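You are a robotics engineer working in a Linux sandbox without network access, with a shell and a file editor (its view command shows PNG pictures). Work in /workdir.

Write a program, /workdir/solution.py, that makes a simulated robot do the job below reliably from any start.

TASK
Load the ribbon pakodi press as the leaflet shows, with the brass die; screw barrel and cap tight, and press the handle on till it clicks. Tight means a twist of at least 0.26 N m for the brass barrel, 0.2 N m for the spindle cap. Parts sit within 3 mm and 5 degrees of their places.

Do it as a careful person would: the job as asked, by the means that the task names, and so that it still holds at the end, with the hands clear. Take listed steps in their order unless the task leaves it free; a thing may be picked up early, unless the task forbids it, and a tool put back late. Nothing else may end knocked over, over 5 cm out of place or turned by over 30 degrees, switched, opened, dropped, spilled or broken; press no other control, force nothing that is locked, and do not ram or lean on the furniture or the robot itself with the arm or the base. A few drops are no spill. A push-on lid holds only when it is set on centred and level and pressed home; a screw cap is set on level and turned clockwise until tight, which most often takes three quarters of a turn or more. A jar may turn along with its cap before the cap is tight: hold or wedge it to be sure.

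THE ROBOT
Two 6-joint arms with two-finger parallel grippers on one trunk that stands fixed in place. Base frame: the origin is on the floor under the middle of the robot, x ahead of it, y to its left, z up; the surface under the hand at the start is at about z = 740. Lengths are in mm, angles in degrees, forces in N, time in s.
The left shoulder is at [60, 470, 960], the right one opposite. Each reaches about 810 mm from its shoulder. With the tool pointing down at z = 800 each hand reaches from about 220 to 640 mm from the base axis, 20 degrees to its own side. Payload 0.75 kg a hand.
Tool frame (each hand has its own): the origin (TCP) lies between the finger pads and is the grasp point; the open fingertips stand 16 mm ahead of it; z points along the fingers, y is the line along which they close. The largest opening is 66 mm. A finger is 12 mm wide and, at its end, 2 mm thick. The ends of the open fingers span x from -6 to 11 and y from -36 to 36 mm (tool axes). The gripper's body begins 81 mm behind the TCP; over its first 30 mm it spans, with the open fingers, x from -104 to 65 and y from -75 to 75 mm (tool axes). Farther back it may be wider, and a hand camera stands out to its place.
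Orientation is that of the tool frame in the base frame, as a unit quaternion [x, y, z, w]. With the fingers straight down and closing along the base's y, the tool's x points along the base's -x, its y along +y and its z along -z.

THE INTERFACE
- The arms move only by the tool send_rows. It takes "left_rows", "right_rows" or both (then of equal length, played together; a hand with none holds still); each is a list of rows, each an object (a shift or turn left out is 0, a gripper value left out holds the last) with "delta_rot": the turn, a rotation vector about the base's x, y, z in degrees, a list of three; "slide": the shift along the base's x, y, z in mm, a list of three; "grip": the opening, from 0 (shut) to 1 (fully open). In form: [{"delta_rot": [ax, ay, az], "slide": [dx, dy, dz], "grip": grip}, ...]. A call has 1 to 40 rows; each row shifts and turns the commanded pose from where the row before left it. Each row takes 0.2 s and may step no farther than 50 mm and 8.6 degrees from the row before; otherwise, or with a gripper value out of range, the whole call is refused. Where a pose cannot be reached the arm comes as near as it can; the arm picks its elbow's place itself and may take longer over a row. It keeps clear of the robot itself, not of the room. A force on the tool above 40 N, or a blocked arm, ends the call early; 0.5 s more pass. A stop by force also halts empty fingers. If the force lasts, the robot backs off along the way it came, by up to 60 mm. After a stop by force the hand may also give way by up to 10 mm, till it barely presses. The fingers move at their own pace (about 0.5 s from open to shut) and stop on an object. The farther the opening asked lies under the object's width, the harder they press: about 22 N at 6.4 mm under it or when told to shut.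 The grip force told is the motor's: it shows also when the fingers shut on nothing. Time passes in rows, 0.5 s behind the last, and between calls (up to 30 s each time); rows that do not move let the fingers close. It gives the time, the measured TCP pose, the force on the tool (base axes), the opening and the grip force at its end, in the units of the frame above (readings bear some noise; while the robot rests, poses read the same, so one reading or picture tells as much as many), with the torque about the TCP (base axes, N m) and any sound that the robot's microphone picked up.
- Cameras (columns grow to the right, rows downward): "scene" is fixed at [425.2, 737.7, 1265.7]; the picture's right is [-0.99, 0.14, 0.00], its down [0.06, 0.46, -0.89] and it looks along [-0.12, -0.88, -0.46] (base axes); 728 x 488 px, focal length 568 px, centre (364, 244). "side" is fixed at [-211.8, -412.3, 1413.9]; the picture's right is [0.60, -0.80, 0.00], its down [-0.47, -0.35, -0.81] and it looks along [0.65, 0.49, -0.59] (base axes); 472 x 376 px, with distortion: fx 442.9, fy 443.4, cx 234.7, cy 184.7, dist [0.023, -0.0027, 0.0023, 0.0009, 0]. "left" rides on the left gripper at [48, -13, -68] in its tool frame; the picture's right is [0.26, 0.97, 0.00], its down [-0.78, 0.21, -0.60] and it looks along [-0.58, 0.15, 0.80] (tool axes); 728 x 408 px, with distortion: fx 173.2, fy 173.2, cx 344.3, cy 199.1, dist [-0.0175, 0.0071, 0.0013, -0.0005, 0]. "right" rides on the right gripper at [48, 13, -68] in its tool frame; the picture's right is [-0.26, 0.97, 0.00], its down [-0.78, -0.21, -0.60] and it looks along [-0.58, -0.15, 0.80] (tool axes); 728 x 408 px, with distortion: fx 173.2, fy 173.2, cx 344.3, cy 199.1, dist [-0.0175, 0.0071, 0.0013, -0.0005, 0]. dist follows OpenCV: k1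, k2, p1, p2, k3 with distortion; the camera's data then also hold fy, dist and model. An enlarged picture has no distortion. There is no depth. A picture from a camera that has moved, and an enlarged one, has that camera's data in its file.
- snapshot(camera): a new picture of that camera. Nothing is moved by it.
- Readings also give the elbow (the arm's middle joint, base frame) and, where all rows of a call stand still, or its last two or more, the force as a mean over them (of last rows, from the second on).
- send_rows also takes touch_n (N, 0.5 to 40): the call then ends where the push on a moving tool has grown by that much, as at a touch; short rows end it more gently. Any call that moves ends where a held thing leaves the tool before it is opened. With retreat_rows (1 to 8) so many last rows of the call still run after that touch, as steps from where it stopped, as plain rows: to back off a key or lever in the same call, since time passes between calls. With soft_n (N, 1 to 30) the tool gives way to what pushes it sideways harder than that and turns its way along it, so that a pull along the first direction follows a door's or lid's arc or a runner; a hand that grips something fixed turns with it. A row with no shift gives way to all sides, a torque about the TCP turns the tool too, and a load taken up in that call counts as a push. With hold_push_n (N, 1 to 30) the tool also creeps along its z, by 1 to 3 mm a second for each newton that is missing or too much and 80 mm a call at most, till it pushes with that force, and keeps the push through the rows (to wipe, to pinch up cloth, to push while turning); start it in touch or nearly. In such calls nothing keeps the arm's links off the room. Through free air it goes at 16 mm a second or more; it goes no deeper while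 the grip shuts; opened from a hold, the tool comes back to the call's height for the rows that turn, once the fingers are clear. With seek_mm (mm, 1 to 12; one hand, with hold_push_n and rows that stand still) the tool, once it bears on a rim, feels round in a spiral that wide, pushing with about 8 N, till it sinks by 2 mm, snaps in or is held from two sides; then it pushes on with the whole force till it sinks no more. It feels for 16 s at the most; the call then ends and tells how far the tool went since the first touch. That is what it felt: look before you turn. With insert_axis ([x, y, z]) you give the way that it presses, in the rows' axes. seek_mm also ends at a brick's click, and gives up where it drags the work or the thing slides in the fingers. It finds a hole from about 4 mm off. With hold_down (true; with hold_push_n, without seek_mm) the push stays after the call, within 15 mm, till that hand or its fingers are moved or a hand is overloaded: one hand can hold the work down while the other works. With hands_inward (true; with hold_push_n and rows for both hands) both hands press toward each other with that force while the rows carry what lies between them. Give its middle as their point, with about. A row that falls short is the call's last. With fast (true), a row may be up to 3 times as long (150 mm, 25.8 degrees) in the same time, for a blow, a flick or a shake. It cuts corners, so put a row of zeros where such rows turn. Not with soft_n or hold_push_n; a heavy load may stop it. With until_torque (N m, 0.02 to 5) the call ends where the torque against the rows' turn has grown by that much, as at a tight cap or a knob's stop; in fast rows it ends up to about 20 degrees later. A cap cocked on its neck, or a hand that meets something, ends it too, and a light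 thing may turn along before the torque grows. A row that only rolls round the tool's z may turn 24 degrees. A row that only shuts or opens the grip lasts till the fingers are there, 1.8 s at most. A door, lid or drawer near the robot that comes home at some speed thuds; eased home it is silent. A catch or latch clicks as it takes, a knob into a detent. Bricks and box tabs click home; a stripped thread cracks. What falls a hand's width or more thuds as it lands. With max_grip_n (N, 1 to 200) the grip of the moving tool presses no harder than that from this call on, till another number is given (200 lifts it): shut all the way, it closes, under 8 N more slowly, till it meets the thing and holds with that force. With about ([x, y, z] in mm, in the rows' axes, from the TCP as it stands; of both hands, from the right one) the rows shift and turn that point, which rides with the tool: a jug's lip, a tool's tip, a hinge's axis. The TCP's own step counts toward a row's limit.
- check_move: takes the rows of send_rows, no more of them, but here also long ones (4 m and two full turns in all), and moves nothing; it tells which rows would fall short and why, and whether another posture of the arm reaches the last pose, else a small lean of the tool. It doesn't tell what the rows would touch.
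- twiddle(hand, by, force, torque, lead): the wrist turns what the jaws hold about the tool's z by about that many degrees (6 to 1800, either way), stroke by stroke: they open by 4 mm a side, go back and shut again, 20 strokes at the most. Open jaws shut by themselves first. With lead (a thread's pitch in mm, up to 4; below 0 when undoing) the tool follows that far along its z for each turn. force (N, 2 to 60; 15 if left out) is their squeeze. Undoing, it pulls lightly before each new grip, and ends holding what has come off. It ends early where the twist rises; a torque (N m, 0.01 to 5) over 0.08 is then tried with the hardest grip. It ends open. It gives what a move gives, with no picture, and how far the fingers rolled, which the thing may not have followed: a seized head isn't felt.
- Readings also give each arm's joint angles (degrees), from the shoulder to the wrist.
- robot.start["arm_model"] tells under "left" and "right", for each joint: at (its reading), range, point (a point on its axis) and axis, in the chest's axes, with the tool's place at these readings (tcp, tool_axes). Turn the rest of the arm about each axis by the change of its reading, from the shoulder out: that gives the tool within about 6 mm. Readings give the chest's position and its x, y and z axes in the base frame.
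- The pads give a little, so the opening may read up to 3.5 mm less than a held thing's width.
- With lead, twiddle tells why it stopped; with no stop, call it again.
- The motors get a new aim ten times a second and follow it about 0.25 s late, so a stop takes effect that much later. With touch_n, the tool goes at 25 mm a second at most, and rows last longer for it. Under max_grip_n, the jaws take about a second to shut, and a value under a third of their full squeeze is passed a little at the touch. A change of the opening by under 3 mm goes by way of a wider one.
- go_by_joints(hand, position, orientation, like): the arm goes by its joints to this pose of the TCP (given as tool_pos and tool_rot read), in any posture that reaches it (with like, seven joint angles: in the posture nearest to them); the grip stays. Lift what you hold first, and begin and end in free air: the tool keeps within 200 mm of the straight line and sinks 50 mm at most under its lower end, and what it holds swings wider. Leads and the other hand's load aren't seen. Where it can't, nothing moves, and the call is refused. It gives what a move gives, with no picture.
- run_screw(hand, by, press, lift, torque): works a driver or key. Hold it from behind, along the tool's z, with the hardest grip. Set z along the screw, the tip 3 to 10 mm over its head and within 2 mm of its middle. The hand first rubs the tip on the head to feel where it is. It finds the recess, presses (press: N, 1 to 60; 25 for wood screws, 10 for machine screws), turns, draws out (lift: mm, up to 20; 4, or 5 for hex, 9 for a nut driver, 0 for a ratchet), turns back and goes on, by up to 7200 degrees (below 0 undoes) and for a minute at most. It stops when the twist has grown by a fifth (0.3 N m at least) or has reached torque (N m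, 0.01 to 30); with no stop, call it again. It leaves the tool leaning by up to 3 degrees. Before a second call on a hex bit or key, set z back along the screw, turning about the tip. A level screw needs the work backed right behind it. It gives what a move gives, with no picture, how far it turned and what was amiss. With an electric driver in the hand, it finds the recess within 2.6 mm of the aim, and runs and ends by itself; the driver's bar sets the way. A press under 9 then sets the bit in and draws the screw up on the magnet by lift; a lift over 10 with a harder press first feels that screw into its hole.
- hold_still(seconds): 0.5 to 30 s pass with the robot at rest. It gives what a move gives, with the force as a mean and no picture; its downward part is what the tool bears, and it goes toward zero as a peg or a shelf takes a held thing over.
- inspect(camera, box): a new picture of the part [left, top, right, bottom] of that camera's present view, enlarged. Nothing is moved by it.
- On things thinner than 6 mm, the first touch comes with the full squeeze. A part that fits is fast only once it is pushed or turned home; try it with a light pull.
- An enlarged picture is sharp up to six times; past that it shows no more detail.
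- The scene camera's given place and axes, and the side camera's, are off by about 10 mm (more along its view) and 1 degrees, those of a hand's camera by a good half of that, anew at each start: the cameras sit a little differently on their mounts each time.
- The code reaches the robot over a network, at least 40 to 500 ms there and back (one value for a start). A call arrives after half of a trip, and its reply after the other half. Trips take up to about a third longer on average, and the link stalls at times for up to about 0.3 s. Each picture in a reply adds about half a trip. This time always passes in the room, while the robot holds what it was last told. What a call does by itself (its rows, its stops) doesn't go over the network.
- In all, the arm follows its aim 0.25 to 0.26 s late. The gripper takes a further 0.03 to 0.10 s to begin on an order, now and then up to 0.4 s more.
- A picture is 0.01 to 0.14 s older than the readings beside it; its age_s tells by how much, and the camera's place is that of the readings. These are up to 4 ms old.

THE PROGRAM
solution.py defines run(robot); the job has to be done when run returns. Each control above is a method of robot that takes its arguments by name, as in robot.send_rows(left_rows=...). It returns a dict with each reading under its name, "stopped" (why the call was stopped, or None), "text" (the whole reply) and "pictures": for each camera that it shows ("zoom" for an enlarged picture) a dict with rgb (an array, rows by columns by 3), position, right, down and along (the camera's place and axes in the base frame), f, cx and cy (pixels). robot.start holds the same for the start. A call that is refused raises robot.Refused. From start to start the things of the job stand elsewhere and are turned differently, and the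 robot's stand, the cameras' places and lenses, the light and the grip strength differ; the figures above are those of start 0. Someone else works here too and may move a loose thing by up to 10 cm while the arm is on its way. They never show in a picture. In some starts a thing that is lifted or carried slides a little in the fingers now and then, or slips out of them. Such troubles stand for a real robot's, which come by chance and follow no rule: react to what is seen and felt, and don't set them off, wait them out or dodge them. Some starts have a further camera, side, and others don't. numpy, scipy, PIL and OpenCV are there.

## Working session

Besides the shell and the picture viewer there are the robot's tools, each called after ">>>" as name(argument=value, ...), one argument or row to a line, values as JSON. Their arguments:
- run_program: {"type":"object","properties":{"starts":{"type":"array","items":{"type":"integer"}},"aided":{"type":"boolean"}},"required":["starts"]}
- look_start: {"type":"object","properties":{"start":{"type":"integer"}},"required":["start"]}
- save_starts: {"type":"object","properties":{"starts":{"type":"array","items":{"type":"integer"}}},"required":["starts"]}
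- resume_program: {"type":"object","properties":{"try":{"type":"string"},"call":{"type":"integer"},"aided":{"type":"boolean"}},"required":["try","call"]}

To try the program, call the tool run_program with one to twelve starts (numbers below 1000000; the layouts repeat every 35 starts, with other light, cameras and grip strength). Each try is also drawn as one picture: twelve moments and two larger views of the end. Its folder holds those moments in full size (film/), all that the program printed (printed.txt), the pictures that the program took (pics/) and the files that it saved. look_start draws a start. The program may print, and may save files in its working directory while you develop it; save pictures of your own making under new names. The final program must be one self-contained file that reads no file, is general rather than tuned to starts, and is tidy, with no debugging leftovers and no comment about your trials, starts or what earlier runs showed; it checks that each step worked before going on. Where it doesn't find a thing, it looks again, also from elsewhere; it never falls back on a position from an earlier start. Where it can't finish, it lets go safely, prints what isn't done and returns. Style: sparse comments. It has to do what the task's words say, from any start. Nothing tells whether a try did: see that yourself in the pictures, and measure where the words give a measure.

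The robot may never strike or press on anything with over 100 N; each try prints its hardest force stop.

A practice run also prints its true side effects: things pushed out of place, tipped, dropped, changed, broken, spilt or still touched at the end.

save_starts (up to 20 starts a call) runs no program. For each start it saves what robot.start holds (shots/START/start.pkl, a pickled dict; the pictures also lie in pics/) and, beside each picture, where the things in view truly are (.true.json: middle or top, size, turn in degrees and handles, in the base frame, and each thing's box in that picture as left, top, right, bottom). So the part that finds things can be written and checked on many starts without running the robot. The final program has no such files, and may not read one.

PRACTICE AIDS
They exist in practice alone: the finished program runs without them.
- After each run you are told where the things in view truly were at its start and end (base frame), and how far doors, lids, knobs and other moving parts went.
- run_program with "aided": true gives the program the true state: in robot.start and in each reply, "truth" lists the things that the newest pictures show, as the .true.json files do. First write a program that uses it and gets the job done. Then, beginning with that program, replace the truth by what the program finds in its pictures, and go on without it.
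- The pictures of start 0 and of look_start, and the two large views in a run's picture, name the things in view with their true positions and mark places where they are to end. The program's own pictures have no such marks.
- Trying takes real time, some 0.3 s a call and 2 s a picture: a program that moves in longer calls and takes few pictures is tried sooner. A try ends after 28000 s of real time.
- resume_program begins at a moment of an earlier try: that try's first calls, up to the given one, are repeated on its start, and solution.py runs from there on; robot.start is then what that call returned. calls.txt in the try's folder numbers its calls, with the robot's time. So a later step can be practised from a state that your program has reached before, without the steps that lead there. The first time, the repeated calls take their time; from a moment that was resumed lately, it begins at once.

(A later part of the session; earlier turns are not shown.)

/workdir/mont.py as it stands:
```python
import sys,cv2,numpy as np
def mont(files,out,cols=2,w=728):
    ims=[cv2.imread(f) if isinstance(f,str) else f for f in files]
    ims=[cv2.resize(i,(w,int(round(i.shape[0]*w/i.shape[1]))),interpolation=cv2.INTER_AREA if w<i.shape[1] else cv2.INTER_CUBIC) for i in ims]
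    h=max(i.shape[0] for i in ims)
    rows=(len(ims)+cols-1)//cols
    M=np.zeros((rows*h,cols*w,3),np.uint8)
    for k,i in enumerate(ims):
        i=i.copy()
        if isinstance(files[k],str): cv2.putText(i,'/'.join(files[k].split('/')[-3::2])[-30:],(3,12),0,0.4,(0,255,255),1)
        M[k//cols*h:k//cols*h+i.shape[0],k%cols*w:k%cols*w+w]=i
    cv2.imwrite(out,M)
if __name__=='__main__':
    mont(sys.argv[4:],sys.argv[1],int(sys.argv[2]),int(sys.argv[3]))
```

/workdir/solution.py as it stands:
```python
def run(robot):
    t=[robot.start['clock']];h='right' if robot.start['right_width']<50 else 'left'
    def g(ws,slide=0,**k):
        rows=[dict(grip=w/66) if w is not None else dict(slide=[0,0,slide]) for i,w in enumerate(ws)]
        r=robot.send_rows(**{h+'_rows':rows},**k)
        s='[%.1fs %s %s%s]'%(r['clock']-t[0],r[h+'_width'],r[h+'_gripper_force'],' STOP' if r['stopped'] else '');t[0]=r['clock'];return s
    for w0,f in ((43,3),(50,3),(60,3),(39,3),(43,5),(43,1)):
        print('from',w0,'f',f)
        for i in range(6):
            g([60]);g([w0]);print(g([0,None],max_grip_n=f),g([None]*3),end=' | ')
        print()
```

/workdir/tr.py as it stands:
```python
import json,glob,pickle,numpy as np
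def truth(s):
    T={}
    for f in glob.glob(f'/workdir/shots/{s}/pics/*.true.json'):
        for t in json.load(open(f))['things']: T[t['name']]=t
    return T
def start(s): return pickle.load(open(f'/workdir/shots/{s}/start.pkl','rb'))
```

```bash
    awkward = turns[cost > max(0.3, 2 * cost[abs(turns) < 20].min())]
    return (azimuth + min(awkward[awkward < 0].max(initial=-50) + 5, -15),
            azimuth + max(awkward[awkward > 0].min(initial=50) - 5, 15))


class Grips:
    """One arm's grips across a round section of a part, from all sides, as tool frames in the part's frame."""

    def __init__(self, arm, part, width, centre, axis=Z, rolls=range(0, 360, 15)):
        axes = np.concatenate([leaning(np.array(rolls), lean) for lean in range(0, 360, 15)])
        tools = pinching(np.array(centre), rot(swing(Z, axis)) @ axes, 11.5 if width < 20 else part.pad)
        centres, radii = hand_balls(arm, tools, width)
        room = (norm(centres[:, 6:, None] - part.shape.points[::8]).min(-1) - radii[6:]).min(-1)
        self.arm, self.width, self.tools = arm, width, tools[room > 10]

    def costs(self, frames, obstacles):
        """How awkward each grip is at each of the part's frames, which differ only in yaw."""
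        tools = frames[:, None] @ self.tools
        usable = (tools[0, :, 2, 2] < -0.48) & (lowest_tip(tools[0], self.width + NARROW) > TABLE - 2)
        costs = np.full(tools.shape[:2], np.inf)
        if usable.any():
            tools = tools[:, usable].reshape(-1, 4, 4)
            slant = 0.4 * tools[:, 2, 1] ** 2 + 0.1 * (tools[:, 2, 0] + 0.4) ** 2
            grazing = 0.2 * np.exp((TABLE - lowest_tip(tools, self.width + NARROW)) / 2)
            cost = strain(self.arm, tools, self.width + NARROW, 50, obstacles) + slant + grazing
            costs[:, usable] = cost.reshape(len(frames), -1)
        return costs


def all_grips(arm, part):
    rolls = (75, 90, 105, 255, 270, 285) if part is HANDLE else range(0, 360, 15)
    return [Grips(arm, part, part.width, part.waist * Z, Z, rolls),
            *(Grips(arm, part, part.tumble.width, centre, part.tumble.axis) for centre in part.tumble.centres)]


EOF
python3 - <<'EOF'
s=open('/workdir/src/80_job.py').read()
cal=s[s.index('    def sights_of_stand'):s.index('    def way_to_fit')].replace(
'''others = [(other, match) for match, _, other in scan(arm, spots, {STAND: STAND.shape}, 12)]''',
'''others = [(other, match) for match, _, other in scan(arm, spots, self.sought([STAND]), 12)]''')
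open('/workdir/src/80_bench.py','w').write('''# ---------------------------------------------------------------- the bench

class Bench:
    """The arms and what is known of the things on the table."""

    def __init__(self, robot):
        self.arms = [Arm(robot, hand) for hand in HANDS]
        self.places = {}     # frames of the stand and of the parts that are not fitted yet
        self.fitted = []
        self.fallen = set()  # parts that need not be upright
        self.bare, self.covered = np.zeros((2, *CELLS.shape[:2]), bool)

    def on_press(self, height):
        return shifted(self.places[STAND], height * Z)

    def press_shape(self):
        """The stand with the parts on it that show from the side."""
        pieces = [(frame[:3, 3] + part.seat * Z, frame[:3, 2], profile) for part in self.fitted if part.twist
                  for frame, profile in part.shape.pieces]
        return Lathed(*STAND.shape.given, *pieces)

    def bulk(self, *without):
        """Upright cylinders (x, y, radius, top) that hold the parts."""
        frames, cylinders = {**self.places, **{part: self.on_press(part.seat) for part in self.fitted}}, []
        for part, frame in frames.items():
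            if part in without:
                continue
            if stands(frame):
                cylinders += [(*apply(frame, np.array([x, y, 0]))[:2], radius, frame[2, 3] + top)
                              for x, y, radius, top in part.bulk]
            else:
                cylinders += [(x, y, 12, z) for x, y, z in apply(frame, part.shape.points[::20])]
        return cylinders

    def obstacles(self, *without):
        """Upright cylinders for the parts, for low clutter and for what stands where the bare table ends."""
        far = grey_closing((CELLS[..., 0] * self.bare).max(0), int(200 / CELL))
        wall = [(x + back, y, 30, TABLE + top) for x, y in zip(far[::8], CELLS[0, ::8, 1]) if x > 450
                for back, top in ((35, 90), (100, 270))]
        cells = CELLS[::4, ::4][self.covered[::4, ::4]]
        for part in self.places.keys() & without:
            cells = cells[norm((cells - apply(self.places[part], part.shape.middle))[:, :2]) > 68]
        return np.reshape(self.bulk(*without) + wall + [(x, y, 12, z + 31) for x, y, z in cells], (-1, 4))

    def around_press(self, part):
        return self.obstacles(part, STAND, *self.fitted)

    def ceiling(self, *without):
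        """A height that clears all the parts."""
        return max(top for *_, top in self.bulk(*without)) + 50

    def other(self, arm):
        return self.arms[arm is self.arms[0]]

    def park(self, *arms):
        for arm in arms or self.arms:
            frame = pose(arm.linkage.shoulder + (330, -40 * arm.side, 110), leaning(0, 0))
            if norm((frame - arm.tool)[:3, 3]) > 10:
                arm.travel(frame, TABLE + 340)

    def sought(self, parts, anyhow=False):
        return [(part, self.press_shape() if part is STAND else part.shape, way)
                for part in parts for way in rests(part, anyhow or part in self.fallen)]

    def survey(self, parts, doubt=2.0, arms=None):
        """Looks over the table from two lookouts, and from more till the parts are found; gives those found."""
        sightings, bare, covered, arms = [], False, False, arms or self.arms
        for count, (position, azimuth, lean) in enumerate(LOOKOUTS, 1):
            for arm in arms:
                arm.travel(pose(np.multiply(position, (1, arm.side, 1)), leaning(azimuth * arm.side, lean)), TABLE + 340)
            for arm in arms:
                free, taken, spots = read_table(arm)
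                bare, covered = bare | free, covered | taken
                sure = assign(sightings, 0.5)
                sought = self.sought([part for part in parts if part not in sure], count > 2)
                sightings += scan(arm, [spot for spot in spots if spot[1] * arm.side > -250], sought,
                                  doubt if count < 4 else max(doubt, 8))
            found = assign(sightings, 0.45 if count < 3 else 0.4 if count < len(LOOKOUTS) else 0.32)
            if len(found) == len(parts) and count > 1:
                break
        self.park(*arms)
        self.places.update({part: righted(frame, part.waist) for part, frame in found.items()})
        if arms is self.arms:
            self.bare, self.covered = bare, covered & ~bare
        return found

    def find_press(self, doubt=2.0, arms=None):
        if not self.survey([STAND], doubt, arms):
            raise Trouble("the stand was not found")

    def find_parts(self):
        parts = ORDER[len(self.fitted):]
        for part in set(parts) - set(self.survey(parts)):
            self.places.pop(part, None)

'''+cal+'''    def way_to_fit(self, arm, part, lean):
        return way_to_fit(arm, part, self.places[STAND], lean, self.around_press(part))

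    def direct_way(self, part):
        """The best hold that takes the part from where it rests to the press."""
        place, holds = self.places[part], []
        obstacles = self.around_press(part) if place[2, 3] > TABLE + 80 else self.obstacles(part)
        for arm in self.arms:
            for lean in LEANS:
                holds.append(way_to_pick(arm, part, righted(place, part.waist), lean, obstacles))
                holds[-1].cost += self.way_to_fit(arm, part, lean).cost if stands(place) else np.inf
        return min(holds, key=lambda hold: hold.cost)

    def free_spots(self, part):
        """Spots of bare table within easy reach, each with its distance from the nearest thing."""
        own = norm((CELLS - apply(self.places[part], part.shape.middle))[..., :2]) < 68
        room = CELL * distance_transform_edt(np.pad(self.bare | (own & self.covered), 1))[1:-1, 1:-1]
        for x, y, radius, _ in self.bulk(part):
            room = np.minimum(room, norm(CELLS[..., :2] - (x, y)) - radius)
        reach = np.min([abs(norm((CELLS - arm.linkage.shoulder)[..., :2]) - 420) for arm in self.arms], 0)
        merit = np.where((room > 45) & (reach < 170), np.minimum(room, 100) - 0.08 * abs(CELLS[..., 1]), 0)
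        spots = []
        while merit.max() > 0 and len(spots) < 14:
            cell = np.unravel_index(merit.argmax(), merit.shape)
            spots.append((CELLS[cell], room[cell]))
            merit[norm(CELLS - CELLS[cell]) < 80] = 0
        return spots

    def way_round(self, part):
        """The best way to the press by setting the part down elsewhere, or another way up, once or more.
        Gives the first hold, with the cost of the whole way, and the frame at which the part is let go."""
        obstacles, tumble = self.obstacles(part), part.tumble
        grips = [grips for arm in self.arms for grips in all_grips(arm, part)]
        fits = [self.way_to_fit(arm, part, lean) for arm in self.arms for lean in (25, 35, 45, 55)]
        frames, costs, onward = [], [], []
        for spot, room in self.free_spots(part):
            fitting = np.min([strain_by_azimuth(hold.arm, part, spot, hold.lean, 50, obstacles) + hold.cost
                              for hold in fits], 0)
            for tilt in tumble.tilts:
                tipped = [shifted(resting(part, tilt + tip * tumble.tip, YAWS), spot - TABLE * Z) for tip in (0, -1, 1)]
                extent = norm((apply(tipped[0][0], part.shape.points) - spot)[:, :2]).max()
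                frames += zip(*tipped)
                costs += zip(*(np.hstack([g.costs(f, obstacles) for g in grips]) + np.exp((extent + 8 - room) / 8) + extra
                               for f, extra in zip(tipped, (0.2, 0.3, 0.3))))
                ready = tilt == 0 or (part is DOUGH and tilt == -180)
                onward += [(fitting + askew(part, frame)).min() if ready else np.inf for frame in tipped[0]]
        if not frames:
            raise Trouble("no free spot is seen on the table")
        costs, onward = np.array(costs, np.float32), np.array(onward)
        for _ in range(4):
            setting = (costs + onward[:, None, None]).reshape(3 * len(costs), -1)
            onward = np.minimum(onward, (costs[:, 0] + setting.min(0)).min(1))
        totals = np.hstack([g.costs(self.places[part][None], obstacles) for g in grips])[0] + setting.min(0)
        choice = totals.argmin()
        g, tool = [(g, tool) for g in grips for tool in g.tools][choice]
        return (Hold(g.arm, self.places[part] @ tool, g.width, totals[choice]),
                np.reshape(frames, (-1, 4, 4))[setting[:, choice].argmin()])


''')
EOF
rm src/80_job.py; sed -i 's/from scipy.ndimage import grey_closing/from scipy.ndimage import distance_transform_edt, grey_closing/' src/10_base.py
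cat > src/85_job.py <<'EOF'
# ---------------------------------------------------------------- the job

ATTEMPTS = 6


class Job(Bench):
    def __init__(self, robot):
        super().__init__(robot)
        self.part = None      # the part being fitted
        self.hold = None      # how it is, or was last, held
        self.held = None      # its frame in the tool frame while it is in the hand
        self.entered = False  # whether it has gone into or onto the press

    def prepare(self):
        for arm in self.arms:
            arm.move(shifted(arm.tool, 40 * unit((arm.linkage.shoulder - arm.tool[:3, 3]) * (1, 1, 0))))
        self.park()
        for arm in self.arms:
            arm.find_mount()
        self.find_press(doubt=12)
        self.calibrate()
        self.find_parts()

    # Taking and setting down

    def locate(self, spread):
        """Looks again at the part where it rests."""
        part, place = self.part, self.places[self.part]
        frame, score = self.hold.arm.see(part.shape, place, spread, 3 if part in self.fallen else (0.7, 0.7, 4))
        if score < 0.3 or abs((frame - place)[2, 3]) > 5 + spread:
            raise Trouble(f"the {part.name} is not where it was")
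        self.places[part] = righted(frame, part.waist)

    def feel(self):
        """Looks at the part in the hand; gives its frame."""
        part, arm = self.part, self.hold.arm
        squash = inv(self.held) @ np.diag([1, arm.width / part.width if part is DOUGH else 1, 1, 1]) @ self.held
        tries = []
        for spread, tilt in ((2, 4), (6, 12)):
            tries.append(arm.see(part.shape, arm.tool @ self.held @ squash, spread, tilt))
            if tries[-1][1] > 0.4:
                break
        frame, score = max(tries, key=lambda pair: pair[1])
        if score < 0.3:
            raise Trouble(f"the {part.name} is not seen in the hand")
        self.held = inv(arm.tool) @ frame @ inv(squash)
        return arm.tool @ self.held

    def gripping(self):
        arm, squash = self.hold.arm, 5 if self.part is DOUGH else 1.5
        return abs(arm.width + squash - self.hold.width) < 5 and arm.reply[arm.hand + "_gripper_force"] > 0.8

    def grab(self, hold):
        part, arm, self.hold = self.part, hold.arm, hold
        grip = inv(righted(self.places[part], part.waist)) @ hold.tool

        def over(rise):
            return shifted(righted(self.places[part], part.waist) @ grip, rise * way_out(hold.tool))

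        self.park(self.other(arm))
        arm.open(hold.width + WIDE)
        arm.travel(over(50), self.ceiling() + 10)
        self.locate(7)
        arm.settle(over(24), within=1.5)
        self.locate(2)
        if part in self.fallen or abs(hold.tool[2, 1]) > 0.1:
            arm.open(hold.width + NARROW)
        arm.settle(over(0), 8)
        self.locate(1.5)
        if norm((over(0) - arm.tool)[:3, 3]) > 1.2:
            arm.settle(over(0), 8)
        arm.shut(5 if part is DOUGH else 200)
        if not self.gripping():
            raise Trouble(f"the fingers missed the {part.name}")
        self.held = shifted(inv(arm.tool) @ self.places[part], (inv(over(0)) @ arm.tool)[1, 3] * Y)

    def pick(self, hold):
        self.grab(hold)
        hold.arm.settle(shifted(hold.arm.goal, 50 * Z), 10, 8)
        self.feel()

    def release(self, rise):
        arm, self.held = self.hold.arm, None
        arm.relax()
        arm.open(max(self.hold.width, arm.width) + NARROW)
        clear = shifted(arm.tool, rise * way_out(arm.tool))
        arm.move(arm.lifted(clear, clear[2, 3]), 15)

    def set_down(self, tool):
        """Sets the held part on the table, with the hand about at that frame."""
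        part, arm = self.part, self.hold.arm

        def over(rise):
            return shifted(tool, (TABLE + rise - apply(tool @ self.held, part.shape.points)[:, 2].min()) * Z)

        arm.travel(over(25), self.ceiling(part) + 60)
        self.feel()
        arm.settle(over(6), 8, 2)
        arm.move(over(-4), 3, free=False)
        self.places[part] = arm.tool @ self.held
        self.fallen.add(part)
        self.release(50)

    def put_away(self):
        """Sets the held part down on the handiest free spot, the way up that it has."""
        part, arm = self.part, self.hold.arm
        options = []
        for spot, room in self.free_spots(part):
            tools = pose(np.tile(spot + part.waist * Z, (len(YAWS), 1)), rot(np.outer(YAWS, Z)) @ self.hold.tool[:3, :3])
            options += zip(strain(arm, tools, OPENING, 50, self.obstacles(part)) + np.exp((55 - room) / 10), tools)
        if not options:
            raise Trouble("no free spot is seen on the table")
        self.set_down(min(options, key=lambda option: option[0])[1])

    def fetch(self):
        """Picks the part up so that it can be fitted, if need be after moving it or standing it up."""
        part = self.part
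        for moves in range(7):
            hold = self.direct_way(part) if part in self.places and not moves else None
            if not hold or hold.cost > 0.9 and part not in self.fallen:
                self.find_parts()
                if part not in self.places:
                    raise Trouble(f"the {part.name} was not found")
                hold = self.direct_way(part)
            first, place = self.way_round(part) if hold.cost > 0.9 else (hold, None)
            if hold.cost <= first.cost + 0.3 * moves < np.inf:
                return self.pick(hold)
            if first.cost == np.inf:
                break
            tool = place @ inv(self.places[part]) @ first.tool
            self.pick(first)
            self.set_down(tool)
        raise Trouble(f"the {part.name} cannot be brought into a fit hold")

    # Fitting

    def align(self, gap, spread, within):
        """Brings the held part upright and over the press's axis, gap mm above where it enters."""
        part, arm = self.part, self.hold.arm
        for _ in range(5):
            held = self.feel()
            if tilt_of(self.hold.tool @ self.held) > 15:
                raise Trouble(f"the {part.name} has turned in the fingers")
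            stand, score = arm.see(self.press_shape(), self.places[STAND], spread, 0.5, [(part.shape, held)],
                                   above=part.mouth - (110 if part is HANDLE else 30))
            if score < 0.25 or abs(stand[2, 3] - TABLE) > 8:
                raise Trouble("the press is not where it was")
            self.places[STAND] = righted(stand, part.mouth)
            way = (self.on_press(part.mouth + gap) - held)[:3, 3]
            goal = shifted(turned(arm.tool, swing(held[:3, 2], Z) * (tilt_of(held) > 0.7), held[:3, 3]), way)
            if norm(way * (1, 1, 0.4)) < within and tilt_of(held) < 1 + within:
                break
            arm.settle(goal, 10, within)
            spread = 2
        return goal

    def lower(self, goal):
        """Lowers the aligned part from 4 mm over the mouth, feeling round for the way in if it lands on the rim."""
        part, arm = self.part, self.hold.arm
        low = shifted(goal, -(7 + min(part.dip, 6)) * Z)
        arm.move(low, 3, free=False)
        if (goal - arm.tool)[2, 3] < 6.5:
            spiral = [shifted(low, min(0.3 * step, 2) * rot(45 * step * Z) @ X) for step in range(1, 15)]
            arm.follow(spiral + [low], free=False)
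            low[:2, 3] = arm.tool[:2, 3]
        low[2, 3] = goal[2, 3] - 4 - part.dip - (3 if part in (DOUGH, PISTON) else 9)
        if part.dip < 12 or (goal - arm.tool)[2, 3] > 6.5:
            arm.move(low, 3, free=False)

    def insert(self):
        """Takes the held part to the press and lowers it as far as it goes while held."""
        part, arm, lean = self.part, self.hold.arm, self.hold.lean
        azimuth = self.way_to_fit(arm, part, lean).azimuth
        arm.travel(grasp(part, self.on_press(part.mouth + 22)[:3, 3], azimuth, lean), self.ceiling(part) + part.waist)
        self.align(16, 6, 4)
        arm.heard = ""
        if part.dip < 0:
            self.align(-part.dip, 2, 0.8)
            return
        for _ in range(4):
            self.lower(self.align(4, 2, 0.8))
            held = arm.tool @ self.held if part is PISTON else self.feel()
            depth = (self.on_press(part.mouth) - held)[2, 3]
            if depth > 0.65 * part.dip and tilt_of(held) < 3.5:
                return
            arm.relax()
            arm.move(shifted(arm.tool, (depth + 9) * Z), 3, free=False)
        raise Trouble(f"the {part.name} does not go in")

    def see_on_press(self, height, spread=3, tilt=3):
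        """Looks for the part on the press, at about that height; gives its frame and the match."""
        part = self.part
        screens = [(self.press_shape() if part in (DOUGH, PISTON) else STAND.shape, self.places[STAND])]
        guess = pose(self.on_press(height)[:3, 3], righted(self.places[part])[:3, :3] if part is HANDLE else np.eye(3))
        return self.hold.arm.see(part.shape, guess, spread, tilt, screens, part.height - 10 if part is DOUGH else -1)

    def overlook(self):
        """Takes an empty hand to where it sees into the press, and finds the press from there."""
        part, last = self.part, self.hold.arm
        above = self.on_press(max(part.mouth + 60, part.seat + part.height + 45))[:3, 3]
        holds = []
        for arm in self.arms:
            for lean in (15, 30, 40, 50):
                tools = pose(np.tile(above, (len(AZIMUTHS), 1)), leaning(AZIMUTHS, lean))
                cost = np.exp(-arm.ease(tools) / 9) + abs(wrap(AZIMUTHS - azimuth_of(arm.tool))) / 300
                holds.append(Hold(arm, tools[cost.argmin()], part.width, cost.min() + abs(lean - 30) / 15 + (arm is not last)))
        self.hold = min(holds, key=lambda hold: hold.cost)
        arm = self.hold.arm
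        self.park(self.other(arm))
        arm.travel(arm.lifted(self.hold.tool, above[2]), above[2] - 15)

    def check_seat(self):
        part = self.part
        self.overlook()
        frame, score = self.see_on_press(part.seat)
        if score < 0.25 or norm((frame - self.on_press(part.seat))[:3, 3]) > 5 or tilt_of(frame) > 5:
            raise Trouble(f"the {part.name} is not seen in its seat")

    def drop_in(self):
        if self.held is not None:
            self.release(30)
        self.check_seat()

    def follow_press(self, foot):
        """Looks at the part on its thread and at the stand under it; gives its height above its seat."""
        part, arm = self.part, self.hold.arm
        self.places[STAND][:2, 3] = foot[:2]
        frame, score = self.see_on_press(foot[2] - self.places[STAND][2, 3], 3, 1)
        if score < 0.25 or tilt_of(frame) > 4:
            raise Trouble(f"the {part.name} is not seen on its thread")
        self.places[part], self.places[STAND][:2, 3] = frame, frame[:2, 3]
        stand, score = arm.see(self.press_shape(), self.places[STAND], 2, (0.5, 0.5, 6), [(part.shape, frame)])
        if score > 0.25:
            self.places[STAND] = righted(stand, part.mouth)
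        return (frame - self.on_press(part.seat))[2, 3]

    def stroke(self, foot, sweep, step, push, limit):
        """Turns the held part clockwise, pushing it so far, till the twist passes the limit; gives the twists."""
        arm = self.hold.arm
        start, twists = arm.tool, []
        ends = np.linspace(0, sweep, int(np.ceil(sweep / step)) + 1)
        for a, b in zip(ends, ends[1:]):
            frames = [shifted(turned(start, -angle * Z, foot), push) for angle in np.linspace(a, b, int((b - a) / 6) + 2)]
            went = arm.follow(frames[1:] if a else frames, free=False, rest=0)
            twists.append(arm.reply[arm.hand + "_moment"][2])
            if twists[-1] > limit or not went:
                break
        return twists

    def screw(self):
        """Turns the part stroke by stroke till, at its seat, it has twice withstood the twist asked."""
        part, arm, lean = self.part, self.hold.arm, self.hold.lean
        rise, home = 24 if part is CAP else 0, (arm.tool @ self.held)[:3, 3]
        least, most = free_arc(arm, strain_by_azimuth(arm, part, home, lean, rise, self.around_press(part)))
        idle, tight = [0.1] * 3, 0
        for _ in range(40):
            foot, self.held = (arm.tool @ self.held)[:3, 3], None
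            arm.relax()
            arm.open(OPENING)
            first = (least + most) / 2 + 10 if tight else most
            azimuth = first + wrap(azimuth_of(arm.tool) - first)
            arm.follow([grasp(part, foot + rise * Z, a, lean) for a in np.r_[azimuth, np.linspace(azimuth, first, 13)]])
            proud = self.follow_press(foot)
            if tight >= 2:
                break
            foot = righted(self.places[part], part.waist)[:3, 3]
            arm.settle(grasp(part, foot, first, lean), 12, 1.5)
            arm.shut(200)
            self.held = inv(arm.tool) @ pose(foot)
            push = np.r_[np.clip(0.3 * (home - foot)[:2], -3, 3), -4]
            needed = np.median(idle) + part.twist
            if tight:
                twists = self.stroke(foot, 20, 4, push, needed + 0.2)
            else:
                twists = self.stroke(foot, most - least, 10 if proud < 1.5 else 45, push, needed + 0.1)
            if max(twists) > needed and proud < 2:
                tight += 1 if max(twists) > needed + 0.1 else 0.5
            elif not tight:
                idle += twists
        self.release(50)
        if tight < 2 or proud > 2:
            raise Trouble(f"the {part.name} does not get tight")

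    def press_on(self):
        arm = self.hold.arm
        for _ in range(4):
            if "snap" in arm.heard or "click" in arm.heard:
                break
            arm.move(shifted(arm.goal, -5 * Z), 3, free=False)
        else:
            raise Trouble("the handle did not click")
        self.places[HANDLE] = arm.tool @ self.held
        self.drop_in()

    # Getting over troubles

    def find_on_press(self):
        """Whether the part is seen on the press, in its place or not."""
        part = self.part
        self.overlook()
        frame, score = max((self.see_on_press(height, 7, 10) for height in (part.seat, part.mouth - 3)),
                           key=lambda pair: pair[1])
        if score < 0.33:
            return False
        self.places[part], way = frame, (frame - self.on_press(part.mouth))[:3, 3]
        self.entered = tilt_of(frame) < 4 and norm(way[:2]) < 5 and -way[2] > 0.65 * abs(part.dip)
        return True

    def empty_hand(self):
        """Lets go of the part where that is safe, and gets the hand clear."""
        if self.held is not None and not self.entered and self.hold.arm.width > 5:
            self.hold.arm.relax()
            self.put_away()
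        elif self.hold:
            self.release(50)

    def recover(self):
        """Frees the hand and finds out anew where the press and the parts are."""
        self.empty_hand()
        self.fallen.add(self.part)
        entered, self.entered = self.entered, False
        if entered and self.find_on_press():
            return
        self.park()
        self.find_press()
        self.find_parts()
        if self.part not in self.places and self.hold:
            self.find_on_press()

    def fit_part(self, part):
        self.part, self.hold, self.entered = part, None, False
        for attempt in range(ATTEMPTS):
            try:
                if attempt:
                    self.recover()
                if not self.entered:
                    self.fetch()
                    self.insert()
                    self.entered = True
                elif part.twist or part is HANDLE:
                    self.grab(self.direct_way(part))
                self.screw() if part.twist else self.press_on() if part is HANDLE else self.drop_in()
            except Trouble as trouble:
                print(f"Fitting the {part.name}: {trouble}.")
            else:
                del self.places[part]
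                self.fitted.append(part)
                return
        raise Trouble(f"the {part.name} could not be fitted")


EOF
python3 - <<'EOF'
exec(open('/workdir/dev/ed.py').read())
sub('dev/load.py',"if t['name']=='press stand' else F","if t['name']=='press stand' else F@pose(rotation=rot(Z*90)) if t['name']=='cross handle' else F")
sub('dev/tap.py',"'fit_part direct_way relay stroke set_down pick insert screw press_on recover stand_up'","'fit_part direct_way way_round stroke set_down put_away pick insert screw press_on recover find_on_press'",
"'<%s lean %d az %d cost %.2f>'%(x.arm.hand,x.lean,x.azimuth,x.cost)","'<%s lean %.0f side %.0f cam %+.1f az %d w %d cost %.2f>'%(x.arm.hand,x.lean,np.degrees(np.arcsin(x.tool[2,1])),x.tool[2,0],x.azimuth,x.width,x.cost)",
"'('+r1(x[:3,3] if x.ndim==2 else x)+')'","'('+(r1(x[:3,3])+' t%.0f y%.0f'%(tilt_of(x),azimuth_of(x)) if x.ndim==2 else r1(x))+')'",
"    if isinstance(x,(list,tuple))","    if isinstance(x,(list,tuple,dict))",
"{p.name:r1(F[:3,3],0) for p,F","{p.name[-5:]:r1(F[:3,3],0)+(' t%.0f'%tilt_of(F))*int(not stands(F)) for p,F")
s=open('/workdir/dev/tap.py').read()
s=s[:s.index('def identify')]+'''def identify(view,shape,way,spot,screens,doubt):
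    r=_identify(view,shape,way,spot,screens,doubt)
    if not _SURV or _SURV[-1]['n']!=view.n: _SURV.append(dict(n=view.n,cam=view.frame,spots={},width=screens[0][0].width,tool=screens[0][1],doubt=doubt,res={}))
    _SURV[-1]['res'].setdefault(_nm(shape),[]).extend(r);_SURV[-1]['spots'][tuple(spot)]=1
    for sc,F in sorted(r,key=lambda x:-x[0])[:1]:
        if sc>.3: log('seen',_nm(shape),'%.2f'%sc,r1(apply(F,shape.middle)),'tilt',r1(tilt_of(F)),'yaw',r1(azimuth_of(F)))
    return r
'''
open('/workdir/dev/tap.py','w').write(s)
sub('dev/mock.py',"def scan(arm,spots,shapes,doubt,*a): return [(.7,p,arm.robot.P[p].copy()) for p in shapes]","def scan(arm,spots,sought,doubt,*a): return [(.7,p,arm.robot.P[p].copy()) for p,_,_ in sought]",
"if w<p.width and norm(apply(s.P[p],p.waist*Z)-apply(F,pinch(p)))<12: s.held[h]=(p,inv(F)@s.P[p])","if w<1 and p is s.job.part: s.held[h]=(p,inv(F)@s.P[p])",
"if s.held[h] and w>s.held[h][0].width:","if s.held[h] and w>1:",
"s.w[h]=s.held[h][0].width-","s.w[h]=s.job.hold.width-",
"else: s.P[p]=righted(s.P[p]);s.P[p][2,3]=TABLE;s.note.append('relay '+p.name[-6:])",
"""else:
                        G=s.P[p];t0=np.degrees(np.arctan2(-G[2,0],G[2,2]));t=min(p.tumble.tilts,key=lambda t:abs(wrap(t-t0)));s.lay(p,t,azimuth_of(G),apply(G,p.shape.middle));s.note.append('(%s>%.0f)'%(p.name[-3:],t0))""",
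"    def rec(s,k,v):","""    def lay(s,p,t,yaw,at):
        if t==-180: t=0
        if t==-90: t=90;yaw+=180
        s.P[p]=shifted(resting(p,t,[yaw])[0],np.r_[at[:2],0])
    def rec(s,k,v):""",
"""    r=Mock(n)
""","""    r=Mock(n%35)
    if n>=35:
        g=np.random.default_rng(n);p=ORDER[1+n%5];t=g.choice([t for t in p.tumble.tilts if t>0]);r.lay(p,t,g.uniform(0,360),r.P[p][:3,3]);r.note.append('[%s %d]'%(p.name,t))
""")
EOF
time OMP_NUM_THREADS=1 python3 dev/mock.py 0 28 9 22 35 36 37 38 39 44
```

```text
 0 0 t0  | 
28 0 t0  | 
 9 0 t0  | 
22 0 t0  | 
35 0 t0 [barrel 88] | 
36 0 t0 [dough roll 90] | 
37 0 t0 [piston 129] | 
38 0 t0 [spindle cap 107] | 
39 0 t0 [handle 180] | 
44 0 t0 [handle 180] | Traceback (most recent call last):
Traceback (most recent call last):
  File "/workdir/src/60_arm.py", line 82, in follow
    if not self.send(rows + [{}] * rest, **options):
           ~~~~~~~~~^^^^^^^^^^^^^^^^^^^^^^^^^^^^^^^
  File "/workdir/src/60_arm.py", line 57, in send
    self.read(self.robot.send_rows(**{self.hand + "_rows": rows[first:first + 40]}, **options))
              ~~~~~~~~~~~~~~~~~~~~^^^^^^^^^^^^^^^^^^^^^^^^^^^^^^^^^^^^^^^^^^^^^^^^^^^^^^^^^^^^
  File "/workdir/dev/mock.py", line 51, in send_rows
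    B=[apply(s.F[x],hand_balls(s.A[x].side,66)[:,:3]) for x in HANDS];s.rec('hands',norm(B[0][:,None]-B[1]).min()-84)
                    ~~~~~~~~~~^^^^^^^^^^^^^^^^
TypeError: hand_balls() missing 1 required positional argument: 'width'
  File "/workdir/src/60_arm.py", line 82, in follow
    if not self.send(rows + [{}] * rest, **options):
           ~~~~~~~~~^^^^^^^^^^^^^^^^^^^^^^^^^^^^^^^
  File "/workdir/src/60_arm.py", line 57, in send
    self.read(self.robot.send_rows(**{self.hand + "_rows": rows[first:first + 40]}, **options))
              ~~~~~~~~~~~~~~~~~~~~^^^^^^^^^^^^^^^^^^^^^^^^^^^^^^^^^^^^^^^^^^^^^^^^^^^^^^^^^^^^
  File "/workdir/dev/mock.py", line 51, in send_rows
    B=[apply(s.F[x],hand_balls(s.A[x].side,66)[:,:3]) for x in HANDS];s.rec('hands',norm(B[0][:,None]-B[1]).min()-84)
                    ~~~~~~~~~~^^^^^^^^^^^^^^^^
TypeError: hand_balls() missing 1 required positional argument: 'width'
Traceback (most recent call last):
Traceback (most recent call last):
  File "/workdir/src/60_arm.py", line 82, in follow
    if not self.send(rows + [{}] * rest, **options):
           ~~~~~~~~~^^^^^^^^^^^^^^^^^^^^^^^^^^^^^^^
  File "/workdir/src/60_arm.py", line 57, in send
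    self.read(self.robot.send_rows(**{self.hand + "_rows": rows[first:first + 40]}, **options))
              ~~~~~~~~~~~~~~~~~~~~^^^^^^^^^^^^^^^^^^^^^^^^^^^^^^^^^^^^^^^^^^^^^^^^^^^^^^^^^^^^
  File "/workdir/dev/mock.py", line 51, in send_rows
    B=[apply(s.F[x],hand_balls(s.A[x].side,66)[:,:3]) for x in HANDS];s.rec('hands',norm(B[0][:,None]-B[1]).min()-84)
                    ~~~~~~~~~~^^^^^^^^^^^^^^^^
TypeError: hand_balls() missing 1 required positional argument: 'width'
  File "/workdir/src/60_arm.py", line 82, in follow
    if not self.send(rows + [{}] * rest, **options):
           ~~~~~~~~~^^^^^^^^^^^^^^^^^^^^^^^^^^^^^^^
  File "/workdir/src/60_arm.py", line 57, in send
    self.read(self.robot.send_rows(**{self.hand + "_rows": rows[first:first + 40]}, **options))
              ~~~~~~~~~~~~~~~~~~~~^^^^^^^^^^^^^^^^^^^^^^^^^^^^^^^^^^^^^^^^^^^^^^^^^^^^^^^^^^^^
  File "/workdir/dev/mock.py", line 51, in send_rows
    B=[apply(s.F[x],hand_balls(s.A[x].side,66)[:,:3]) for x in HANDS];s.rec('hands',norm(B[0][:,None]-B[1]).min()-84)
                    ~~~~~~~~~~^^^^^^^^^^^^^^^^
TypeError: hand_balls() missing 1 required positional argument: 'width'
Traceback (most recent call last):
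  File "/workdir/src/60_arm.py", line 82, in follow
    if not self.send(rows + [{}] * rest, **options):
           ~~~~~~~~~^^^^^^^^^^^^^^^^^^^^^^^^^^^^^^^
  File "/workdir/src/60_arm.py", line 57, in send
    self.read(self.robot.send_rows(**{self.hand + "_rows": rows[first:first + 40]}, **options))
              ~~~~~~~~~~~~~~~~~~~~^^^^^^^^^^^^^^^^^^^^^^^^^^^^^^^^^^^^^^^^^^^^^^^^^^^^^^^^^^^^
  File "/workdir/dev/mock.py", line 51, in send_rows
    B=[apply(s.F[x],hand_balls(s.A[x].side,66)[:,:3]) for x in HANDS];s.rec('hands',norm(B[0][:,None]-B[1]).min()-84)
                    ~~~~~~~~~~^^^^^^^^^^^^^^^^
TypeError: hand_balls() missing 1 required positional argument: 'width'
Traceback (most recent call last):
  File "/workdir/src/60_arm.py", line 82, in follow
    if not self.send(rows + [{}] * rest, **options):
           ~~~~~~~~~^^^^^^^^^^^^^^^^^^^^^^^^^^^^^^^
  File "/workdir/src/60_arm.py", line 57, in send
    self.read(self.robot.send_rows(**{self.hand + "_rows": rows[first:first + 40]}, **options))
              ~~~~~~~~~~~~~~~~~~~~^^^^^^^^^^^^^^^^^^^^^^^^^^^^^^^^^^^^^^^^^^^^^^^^^^^^^^^^^^^^
  File "/workdir/dev/mock.py", line 51, in send_rows
    B=[apply(s.F[x],hand_balls(s.A[x].side,66)[:,:3]) for x in HANDS];s.rec('hands',norm(B[0][:,None]-B[1]).min()-84)
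                    ~~~~~~~~~~^^^^^^^^^^^^^^^^
TypeError: hand_balls() missing 1 required positional argument: 'width'
Traceback (most recent call last):
  File "/workdir/src/60_arm.py", line 82, in follow
    if not self.send(rows + [{}] * rest, **options):
           ~~~~~~~~~^^^^^^^^^^^^^^^^^^^^^^^^^^^^^^^
  File "/workdir/src/60_arm.py", line 57, in send
    self.read(self.robot.send_rows(**{self.hand + "_rows": rows[first:first + 40]}, **options))
              ~~~~~~~~~~~~~~~~~~~~^^^^^^^^^^^^^^^^^^^^^^^^^^^^^^^^^^^^^^^^^^^^^^^^^^^^^^^^^^^^
  File "/workdir/dev/mock.py", line 51, in send_rows
    B=[apply(s.F[x],hand_balls(s.A[x].side,66)[:,:3]) for x in HANDS];s.rec('hands',norm(B[0][:,None]-B[1]).min()-84)
                    ~~~~~~~~~~^^^^^^^^^^^^^^^^
TypeError: hand_balls() missing 1 required positional argument: 'width'
Traceback (most recent call last):
  File "/workdir/src/60_arm.py", line 82, in follow
    if not self.send(rows + [{}] * rest, **options):
           ~~~~~~~~~^^^^^^^^^^^^^^^^^^^^^^^^^^^^^^^
  File "/workdir/src/60_arm.py", line 57, in send
    self.read(self.robot.send_rows(**{self.hand + "_rows": rows[first:first + 40]}, **options))
              ~~~~~~~~~~~~~~~~~~~~^^^^^^^^^^^^^^^^^^^^^^^^^^^^^^^^^^^^^^^^^^^^^^^^^^^^^^^^^^^^
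  File "/workdir/dev/mock.py", line 51, in send_rows
    B=[apply(s.F[x],hand_balls(s.A[x].side,66)[:,:3]) for x in HANDS];s.rec('hands',norm(B[0][:,None]-B[1]).min()-84)
                    ~~~~~~~~~~^^^^^^^^^^^^^^^^
TypeError: hand_balls() missing 1 required positional argument: 'width'
Traceback (most recent call last):
  File "/workdir/src/60_arm.py", line 82, in follow
    if not self.send(rows + [{}] * rest, **options):
           ~~~~~~~~~^^^^^^^^^^^^^^^^^^^^^^^^^^^^^^^
  File "/workdir/src/60_arm.py", line 57, in send
    self.read(self.robot.send_rows(**{self.hand + "_rows": rows[first:first + 40]}, **options))
              ~~~~~~~~~~~~~~~~~~~~^^^^^^^^^^^^^^^^^^^^^^^^^^^^^^^^^^^^^^^^^^^^^^^^^^^^^^^^^^^^
  File "/workdir/dev/mock.py", line 51, in send_rows
    B=[apply(s.F[x],hand_balls(s.A[x].side,66)[:,:3]) for x in HANDS];s.rec('hands',norm(B[0][:,None]-B[1]).min()-84)
                    ~~~~~~~~~~^^^^^^^^^^^^^^^^
TypeError: hand_balls() missing 1 required positional argument: 'width'
Traceback (most recent call last):
  File "/workdir/src/60_arm.py", line 82, in follow
    if not self.send(rows + [{}] * rest, **options):
           ~~~~~~~~~^^^^^^^^^^^^^^^^^^^^^^^^^^^^^^^
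  File "/workdir/src/60_arm.py", line 57, in send
    self.read(self.robot.send_rows(**{self.hand + "_rows": rows[first:first + 40]}, **options))
              ~~~~~~~~~~~~~~~~~~~~^^^^^^^^^^^^^^^^^^^^^^^^^^^^^^^^^^^^^^^^^^^^^^^^^^^^^^^^^^^^
  File "/workdir/dev/mock.py", line 51, in send_rows
    B=[apply(s.F[x],hand_balls(s.A[x].side,66)[:,:3]) for x in HANDS];s.rec('hands',norm(B[0][:,None]-B[1]).min()-84)
                    ~~~~~~~~~~^^^^^^^^^^^^^^^^
TypeError: hand_balls() missing 1 required positional argument: 'width'

real	0m1.226s
user	0m0.648s
sys	0m0.244s
```

```bash
cd /workdir && cp dev/sol_dev.py solution.py && wc -l src/*.py && cat dev/mock.py dev/load.py dev/sol_dev.py
```

```text
   93 src/10_base.py
   96 src/20_shape.py
   87 src/25_parts.py
   90 src/30_view.py
   67 src/40_fit.py
   54 src/50_kin.py
  163 src/60_arm.py
  106 src/65_find.py
  138 src/70_plan.py
  208 src/80_bench.py
  351 src/85_job.py
    9 src/90_run.py
 1462 total
exec(open('/workdir/dev/load.py').read())
import traceback
class Mock:
    class Refused(Exception): pass
    def __init__(s,n):
        s.start=start(n);T=s.T=truth(n);s.P={p:tframe(T[k]) for p,k in NAMES.items()}
        s.A={h:Arm(s,h) for h in HANDS};s.F={h:s.A[h].tool for h in HANDS};s.w={h:66 for h in HANDS};s.held={h:None for h in HANDS}
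        s.turn={BARREL:0,CAP:0};s.on=[];s.t=0;s.worst={};s.note=[]
        s.extra=[(*T['sev die']['centre'][:2],25,770)];s.leaf=[]
        if 'leaflet' in T:
            L=tframe(T['leaflet']);ax=L[:3,1]*np.sign(L[0,1])
            s.leaf=[(*(L[:3,3]+u*L[:3,0]+d*ax)[:2],20,740+top) for u in range(-190,191,20) for d,top in((-76,50),(-30,120),(10,190),(60,270))]
    def lay(s,p,t,yaw,at):
        if t==-180: t=0
        if t==-90: t=90;yaw+=180
        s.P[p]=shifted(resting(p,t,[yaw])[0],np.r_[at[:2],0])
    def rec(s,k,v):
        if v<s.worst.get(k,(1e9,))[0]: s.worst[k]=(round(float(v)),(s.job.part.name[-3:] if s.job.part else '-'))
    def send_rows(s,left_rows=None,right_rows=None,**k):
        h='left' if left_rows else 'right';rows=left_rows or right_rows;assert 0<len(rows)<=40;M=.1;heard=None;a=s.A[h]
        json.dumps(rows)
        for r in rows:
            sl,dr=np.array(r.get('slide',[0,0,0.])),np.array(r.get('delta_rot',[0,0,0.]));assert norm(sl)<=50 and norm(dr)<=8.6
            F=s.F[h]=pose(s.F[h][:3,3]+sl,rot(dr)@s.F[h][:3,:3]);s.t+=.2
            if s.held[h]:
                p,H=s.held[h];G=F@H
                if p not in s.on:
                    s.P[p]=G
                    if p.twist and norm((G-s.P[STAND])[:2,3])<3 and G[2,3]<TABLE+p.mouth-p.dip: s.on.append(p)
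                    if p is HANDLE and norm((G-s.P[STAND])[:2,3])<3 and G[2,3]<TABLE+p.seat: heard='snap'
                if p in s.on:
                    s.turn[p]=min(s.turn[p]-dr[2],1080);s.P[p]=shifted(s.P[STAND],(p.seat+6-s.turn[p]/180)*Z);M=.7 if s.turn[p]==1080 else .1
            if 'grip' in r:
                w=r['grip']*66;s.w[h]=w
                if s.held[h] and w>1:
                    p=s.held[h][0];s.held[h]=None
                    if norm((s.P[p]-s.P[STAND])[:2,3])<3:
                        if not p.twist: s.on.append(p);s.P[p][:3,3]=s.P[STAND][:3,3]+p.seat*Z
                    else:
                        G=s.P[p];t0=np.degrees(np.arctan2(-G[2,0],G[2,2]));t=min(p.tumble.tilts,key=lambda t:abs(wrap(t-t0)));s.lay(p,t,azimuth_of(G),apply(G,p.shape.middle));s.note.append('(%s>%.0f)'%(p.name[-3:],t0))
                elif not s.held[h]:
                    for p in ORDER:
                        if w<1 and p is s.job.part: s.held[h]=(p,inv(F)@s.P[p])
                if s.held[h]: s.w[h]=s.job.hold.width-(5 if s.held[h][0] is DOUGH else 1)
            cur=s.job.part;near=norm((F-s.P[STAND])[:2,3])<40
            ob=np.array(s.extra+[(*apply(G,np.array([x,y,0]))[:2],rr,G[2,3]+t) for p,G in s.P.items() if p is not cur and not(near and (p is STAND or p in s.on)) for x,y,rr,t in p.bulk])
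            s.rec('clear',clearance(a,F,s.w[h],ob));s.rec('ease',a.ease(F))
            if s.leaf: s.rec('leaf',clearance(a,shifted(F,0*Z),s.w[h],np.array(s.leaf)) if F[0,3]>480 and F[2,3]>800 else 99)
            if s.held[h] and not near and s.P[cur][2,3]>TABLE+45:
                G=s.P[cur];o=np.array(list(ob)+s.leaf);s.rec('load',np.hypot(np.maximum(norm(o[:,:2]-G[:2,3])-o[:,2]-(54 if cur is HANDLE else 28),0),np.maximum(G[2,3]-o[:,3],0)).min())
            B=[apply(s.F[x],hand_balls(s.A[x].side,66)[:,:3]) for x in HANDS];s.rec('hands',norm(B[0][:,None]-B[1]).min()-84)
        s.t+=.8;rep={'stopped':None,'text':'','clock':s.t,'heard':heard}
        for x in HANDS: rep|={x+'_tool_pos':s.F[x][:3,3],x+'_tool_rot':Rotation.from_matrix(s.F[x][:3,:3]).as_quat(),x+'_width':s.w[x],x+'_gripper_force':20*bool(s.held[x]),x+'_moment':[0,0,M],x+'_wrist_force':[0,0,0]}
        return rep
def see(arm,shape,guess,spread,tilt,screens=(),above=0):
    p=next((p for p in ORDER if p.shape is shape),STAND);F=arm.robot.P[p].copy()
    if p not in (HANDLE,STAND): F[:3,:3]=rot(swing(unit(guess[:3,2]),F[:3,2]))@guess[:3,:3]
    pts=apply(guess,shape.points[shape.points[:,2]>above]);v=View(arm.lens,arm.camera);vis=v.inside(v.project(pts)).mean()
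    arm.robot.rec('vis',100*vis);arm.robot.rec('pts',len(outline(v,shape,guess,[*screens,(Fingers(arm.width),arm.tool)])[0]))
    return (F,.7) if norm((F-guess)[:3,3])<3*spread+8 and vis>.15 else (guess,0)
Arm.see=see;Arm.find_mount=lambda s:1;Arm.aim=lambda s,j:shifted(s.linkage.tool(j),s.drift)
def read_table(arm):
    r=arm.robot;x,y=CELLS[...,0],CELLS[...,1];P=np.array([tframe(r.T[k])[:3,3] for k in NAMES.values()])
    bare=(x>P[:,0].min()-35)&(y>min(P[:,1].min()-50,-280))
    for o in r.extra+r.leaf+[(*r.T[k]['centre'][:2],50,0) for k in ['steel saucer','die rest'] if k in r.T]+[(*apply(G,np.array([a,b,0]))[:2],rr,0) for p,G in r.P.items() for a,b,rr,t in p.bulk]: bare&=norm(CELLS[...,:2]-o[:2])>o[2]
    for o in r.leaf: bare&=~((abs(y-o[1])<20)&(x>o[0]))
    return bare,(cv2.morphologyEx(np.uint8(bare),cv2.MORPH_CLOSE,disc(60))>0)&~bare,[]
def scan(arm,spots,sought,doubt,*a): return [(.7,p,arm.robot.P[p].copy()) for p,_,_ in sought]
_ji=Job.__init__
def _init(s,r): _ji(s,r);r.job=s
Job.__init__=_init
_pk=Job.pick
def _pick(s,h,*a): h.arm.robot.note.append('%s%d/%.1f'%(h.arm.hand[0],h.lean,h.cost));_pk(s,h,*a)
Job.pick=_pick
def one(n):
    r=Mock(n%35)
    if n>=35:
        g=np.random.default_rng(n);p=ORDER[1+n%5];t=g.choice([t for t in p.tumble.tilts if t>0]);r.lay(p,t,g.uniform(0,360),r.P[p][:3,3]);r.note.append('[%s %d]'%(p.name,t))
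    try: run(r)
    except Exception: traceback.print_exc(limit=-3)
    return '%2d %d t%d %s | %s'%(n,len(r.on),r.t,' '.join(r.note),' '.join('%s %d%s'%(k,*v) for k,v in r.worst.items() if v[0]<dict(clear=6,ease=0,leaf=25,load=15,hands=60,vis=60,pts=45)[k]))
if __name__=='__main__':
    from multiprocessing import Pool
    with Pool(2) as p:
        for l in p.imap(one,[int(a) for a in sys.argv[1:]] or range(35)): print(l,flush=True)
import sys,glob,pickle,json
sys.path.insert(0,'/workdir')
for _f in sorted(glob.glob('/workdir/src/*.py')): exec(compile(open(_f).read(),_f,'exec'))
from mont import mont
from tr import truth,start
np.set_printoptions(suppress=True,linewidth=200,precision=2)
NAMES={STAND:'press stand',DIE:'slotted die',BARREL:'brass barrel',DOUGH:'dough roll',PISTON:'brass piston',CAP:'spindle cap',HANDLE:'cross handle'}
def tframe(t):
    y=t['yaw'];c=np.array([*t['centre'][:2],t['foot_top_z'][0]])
    F=pose(c,rot(Z*y))
    return F@pose([0,-22,0],rot(Z*90)) if t['name']=='press stand' else F@pose(rotation=rot(Z*90)) if t['name']=='cross handle' else F
def draw(view,items,scale=1,gamma=0.7):
    im=(255*(view.rgb[...,::-1]/255.)**gamma).astype('uint8')
    im=cv2.resize(im,None,fx=scale,fy=scale,interpolation=cv2.INTER_CUBIC)
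    for k,it in enumerate(items):
        _,px,_=outline(view,*it)
        for u in (px+.5)*scale-.5: cv2.circle(im,tuple(int(x*16) for x in u),16,[(255,0,255),(255,255,0),(0,0,255)][k%3],-1,cv2.LINE_AA,4)
    return im
class Fake:
    def __init__(s,n): s.start=start(n)
exec(open('/workdir/dev/load.py').read()); exec(open('/workdir/dev/tap.py').read())
_run=run
def run(robot):
    try: _run(Tap(robot))
    finally: dump()
```

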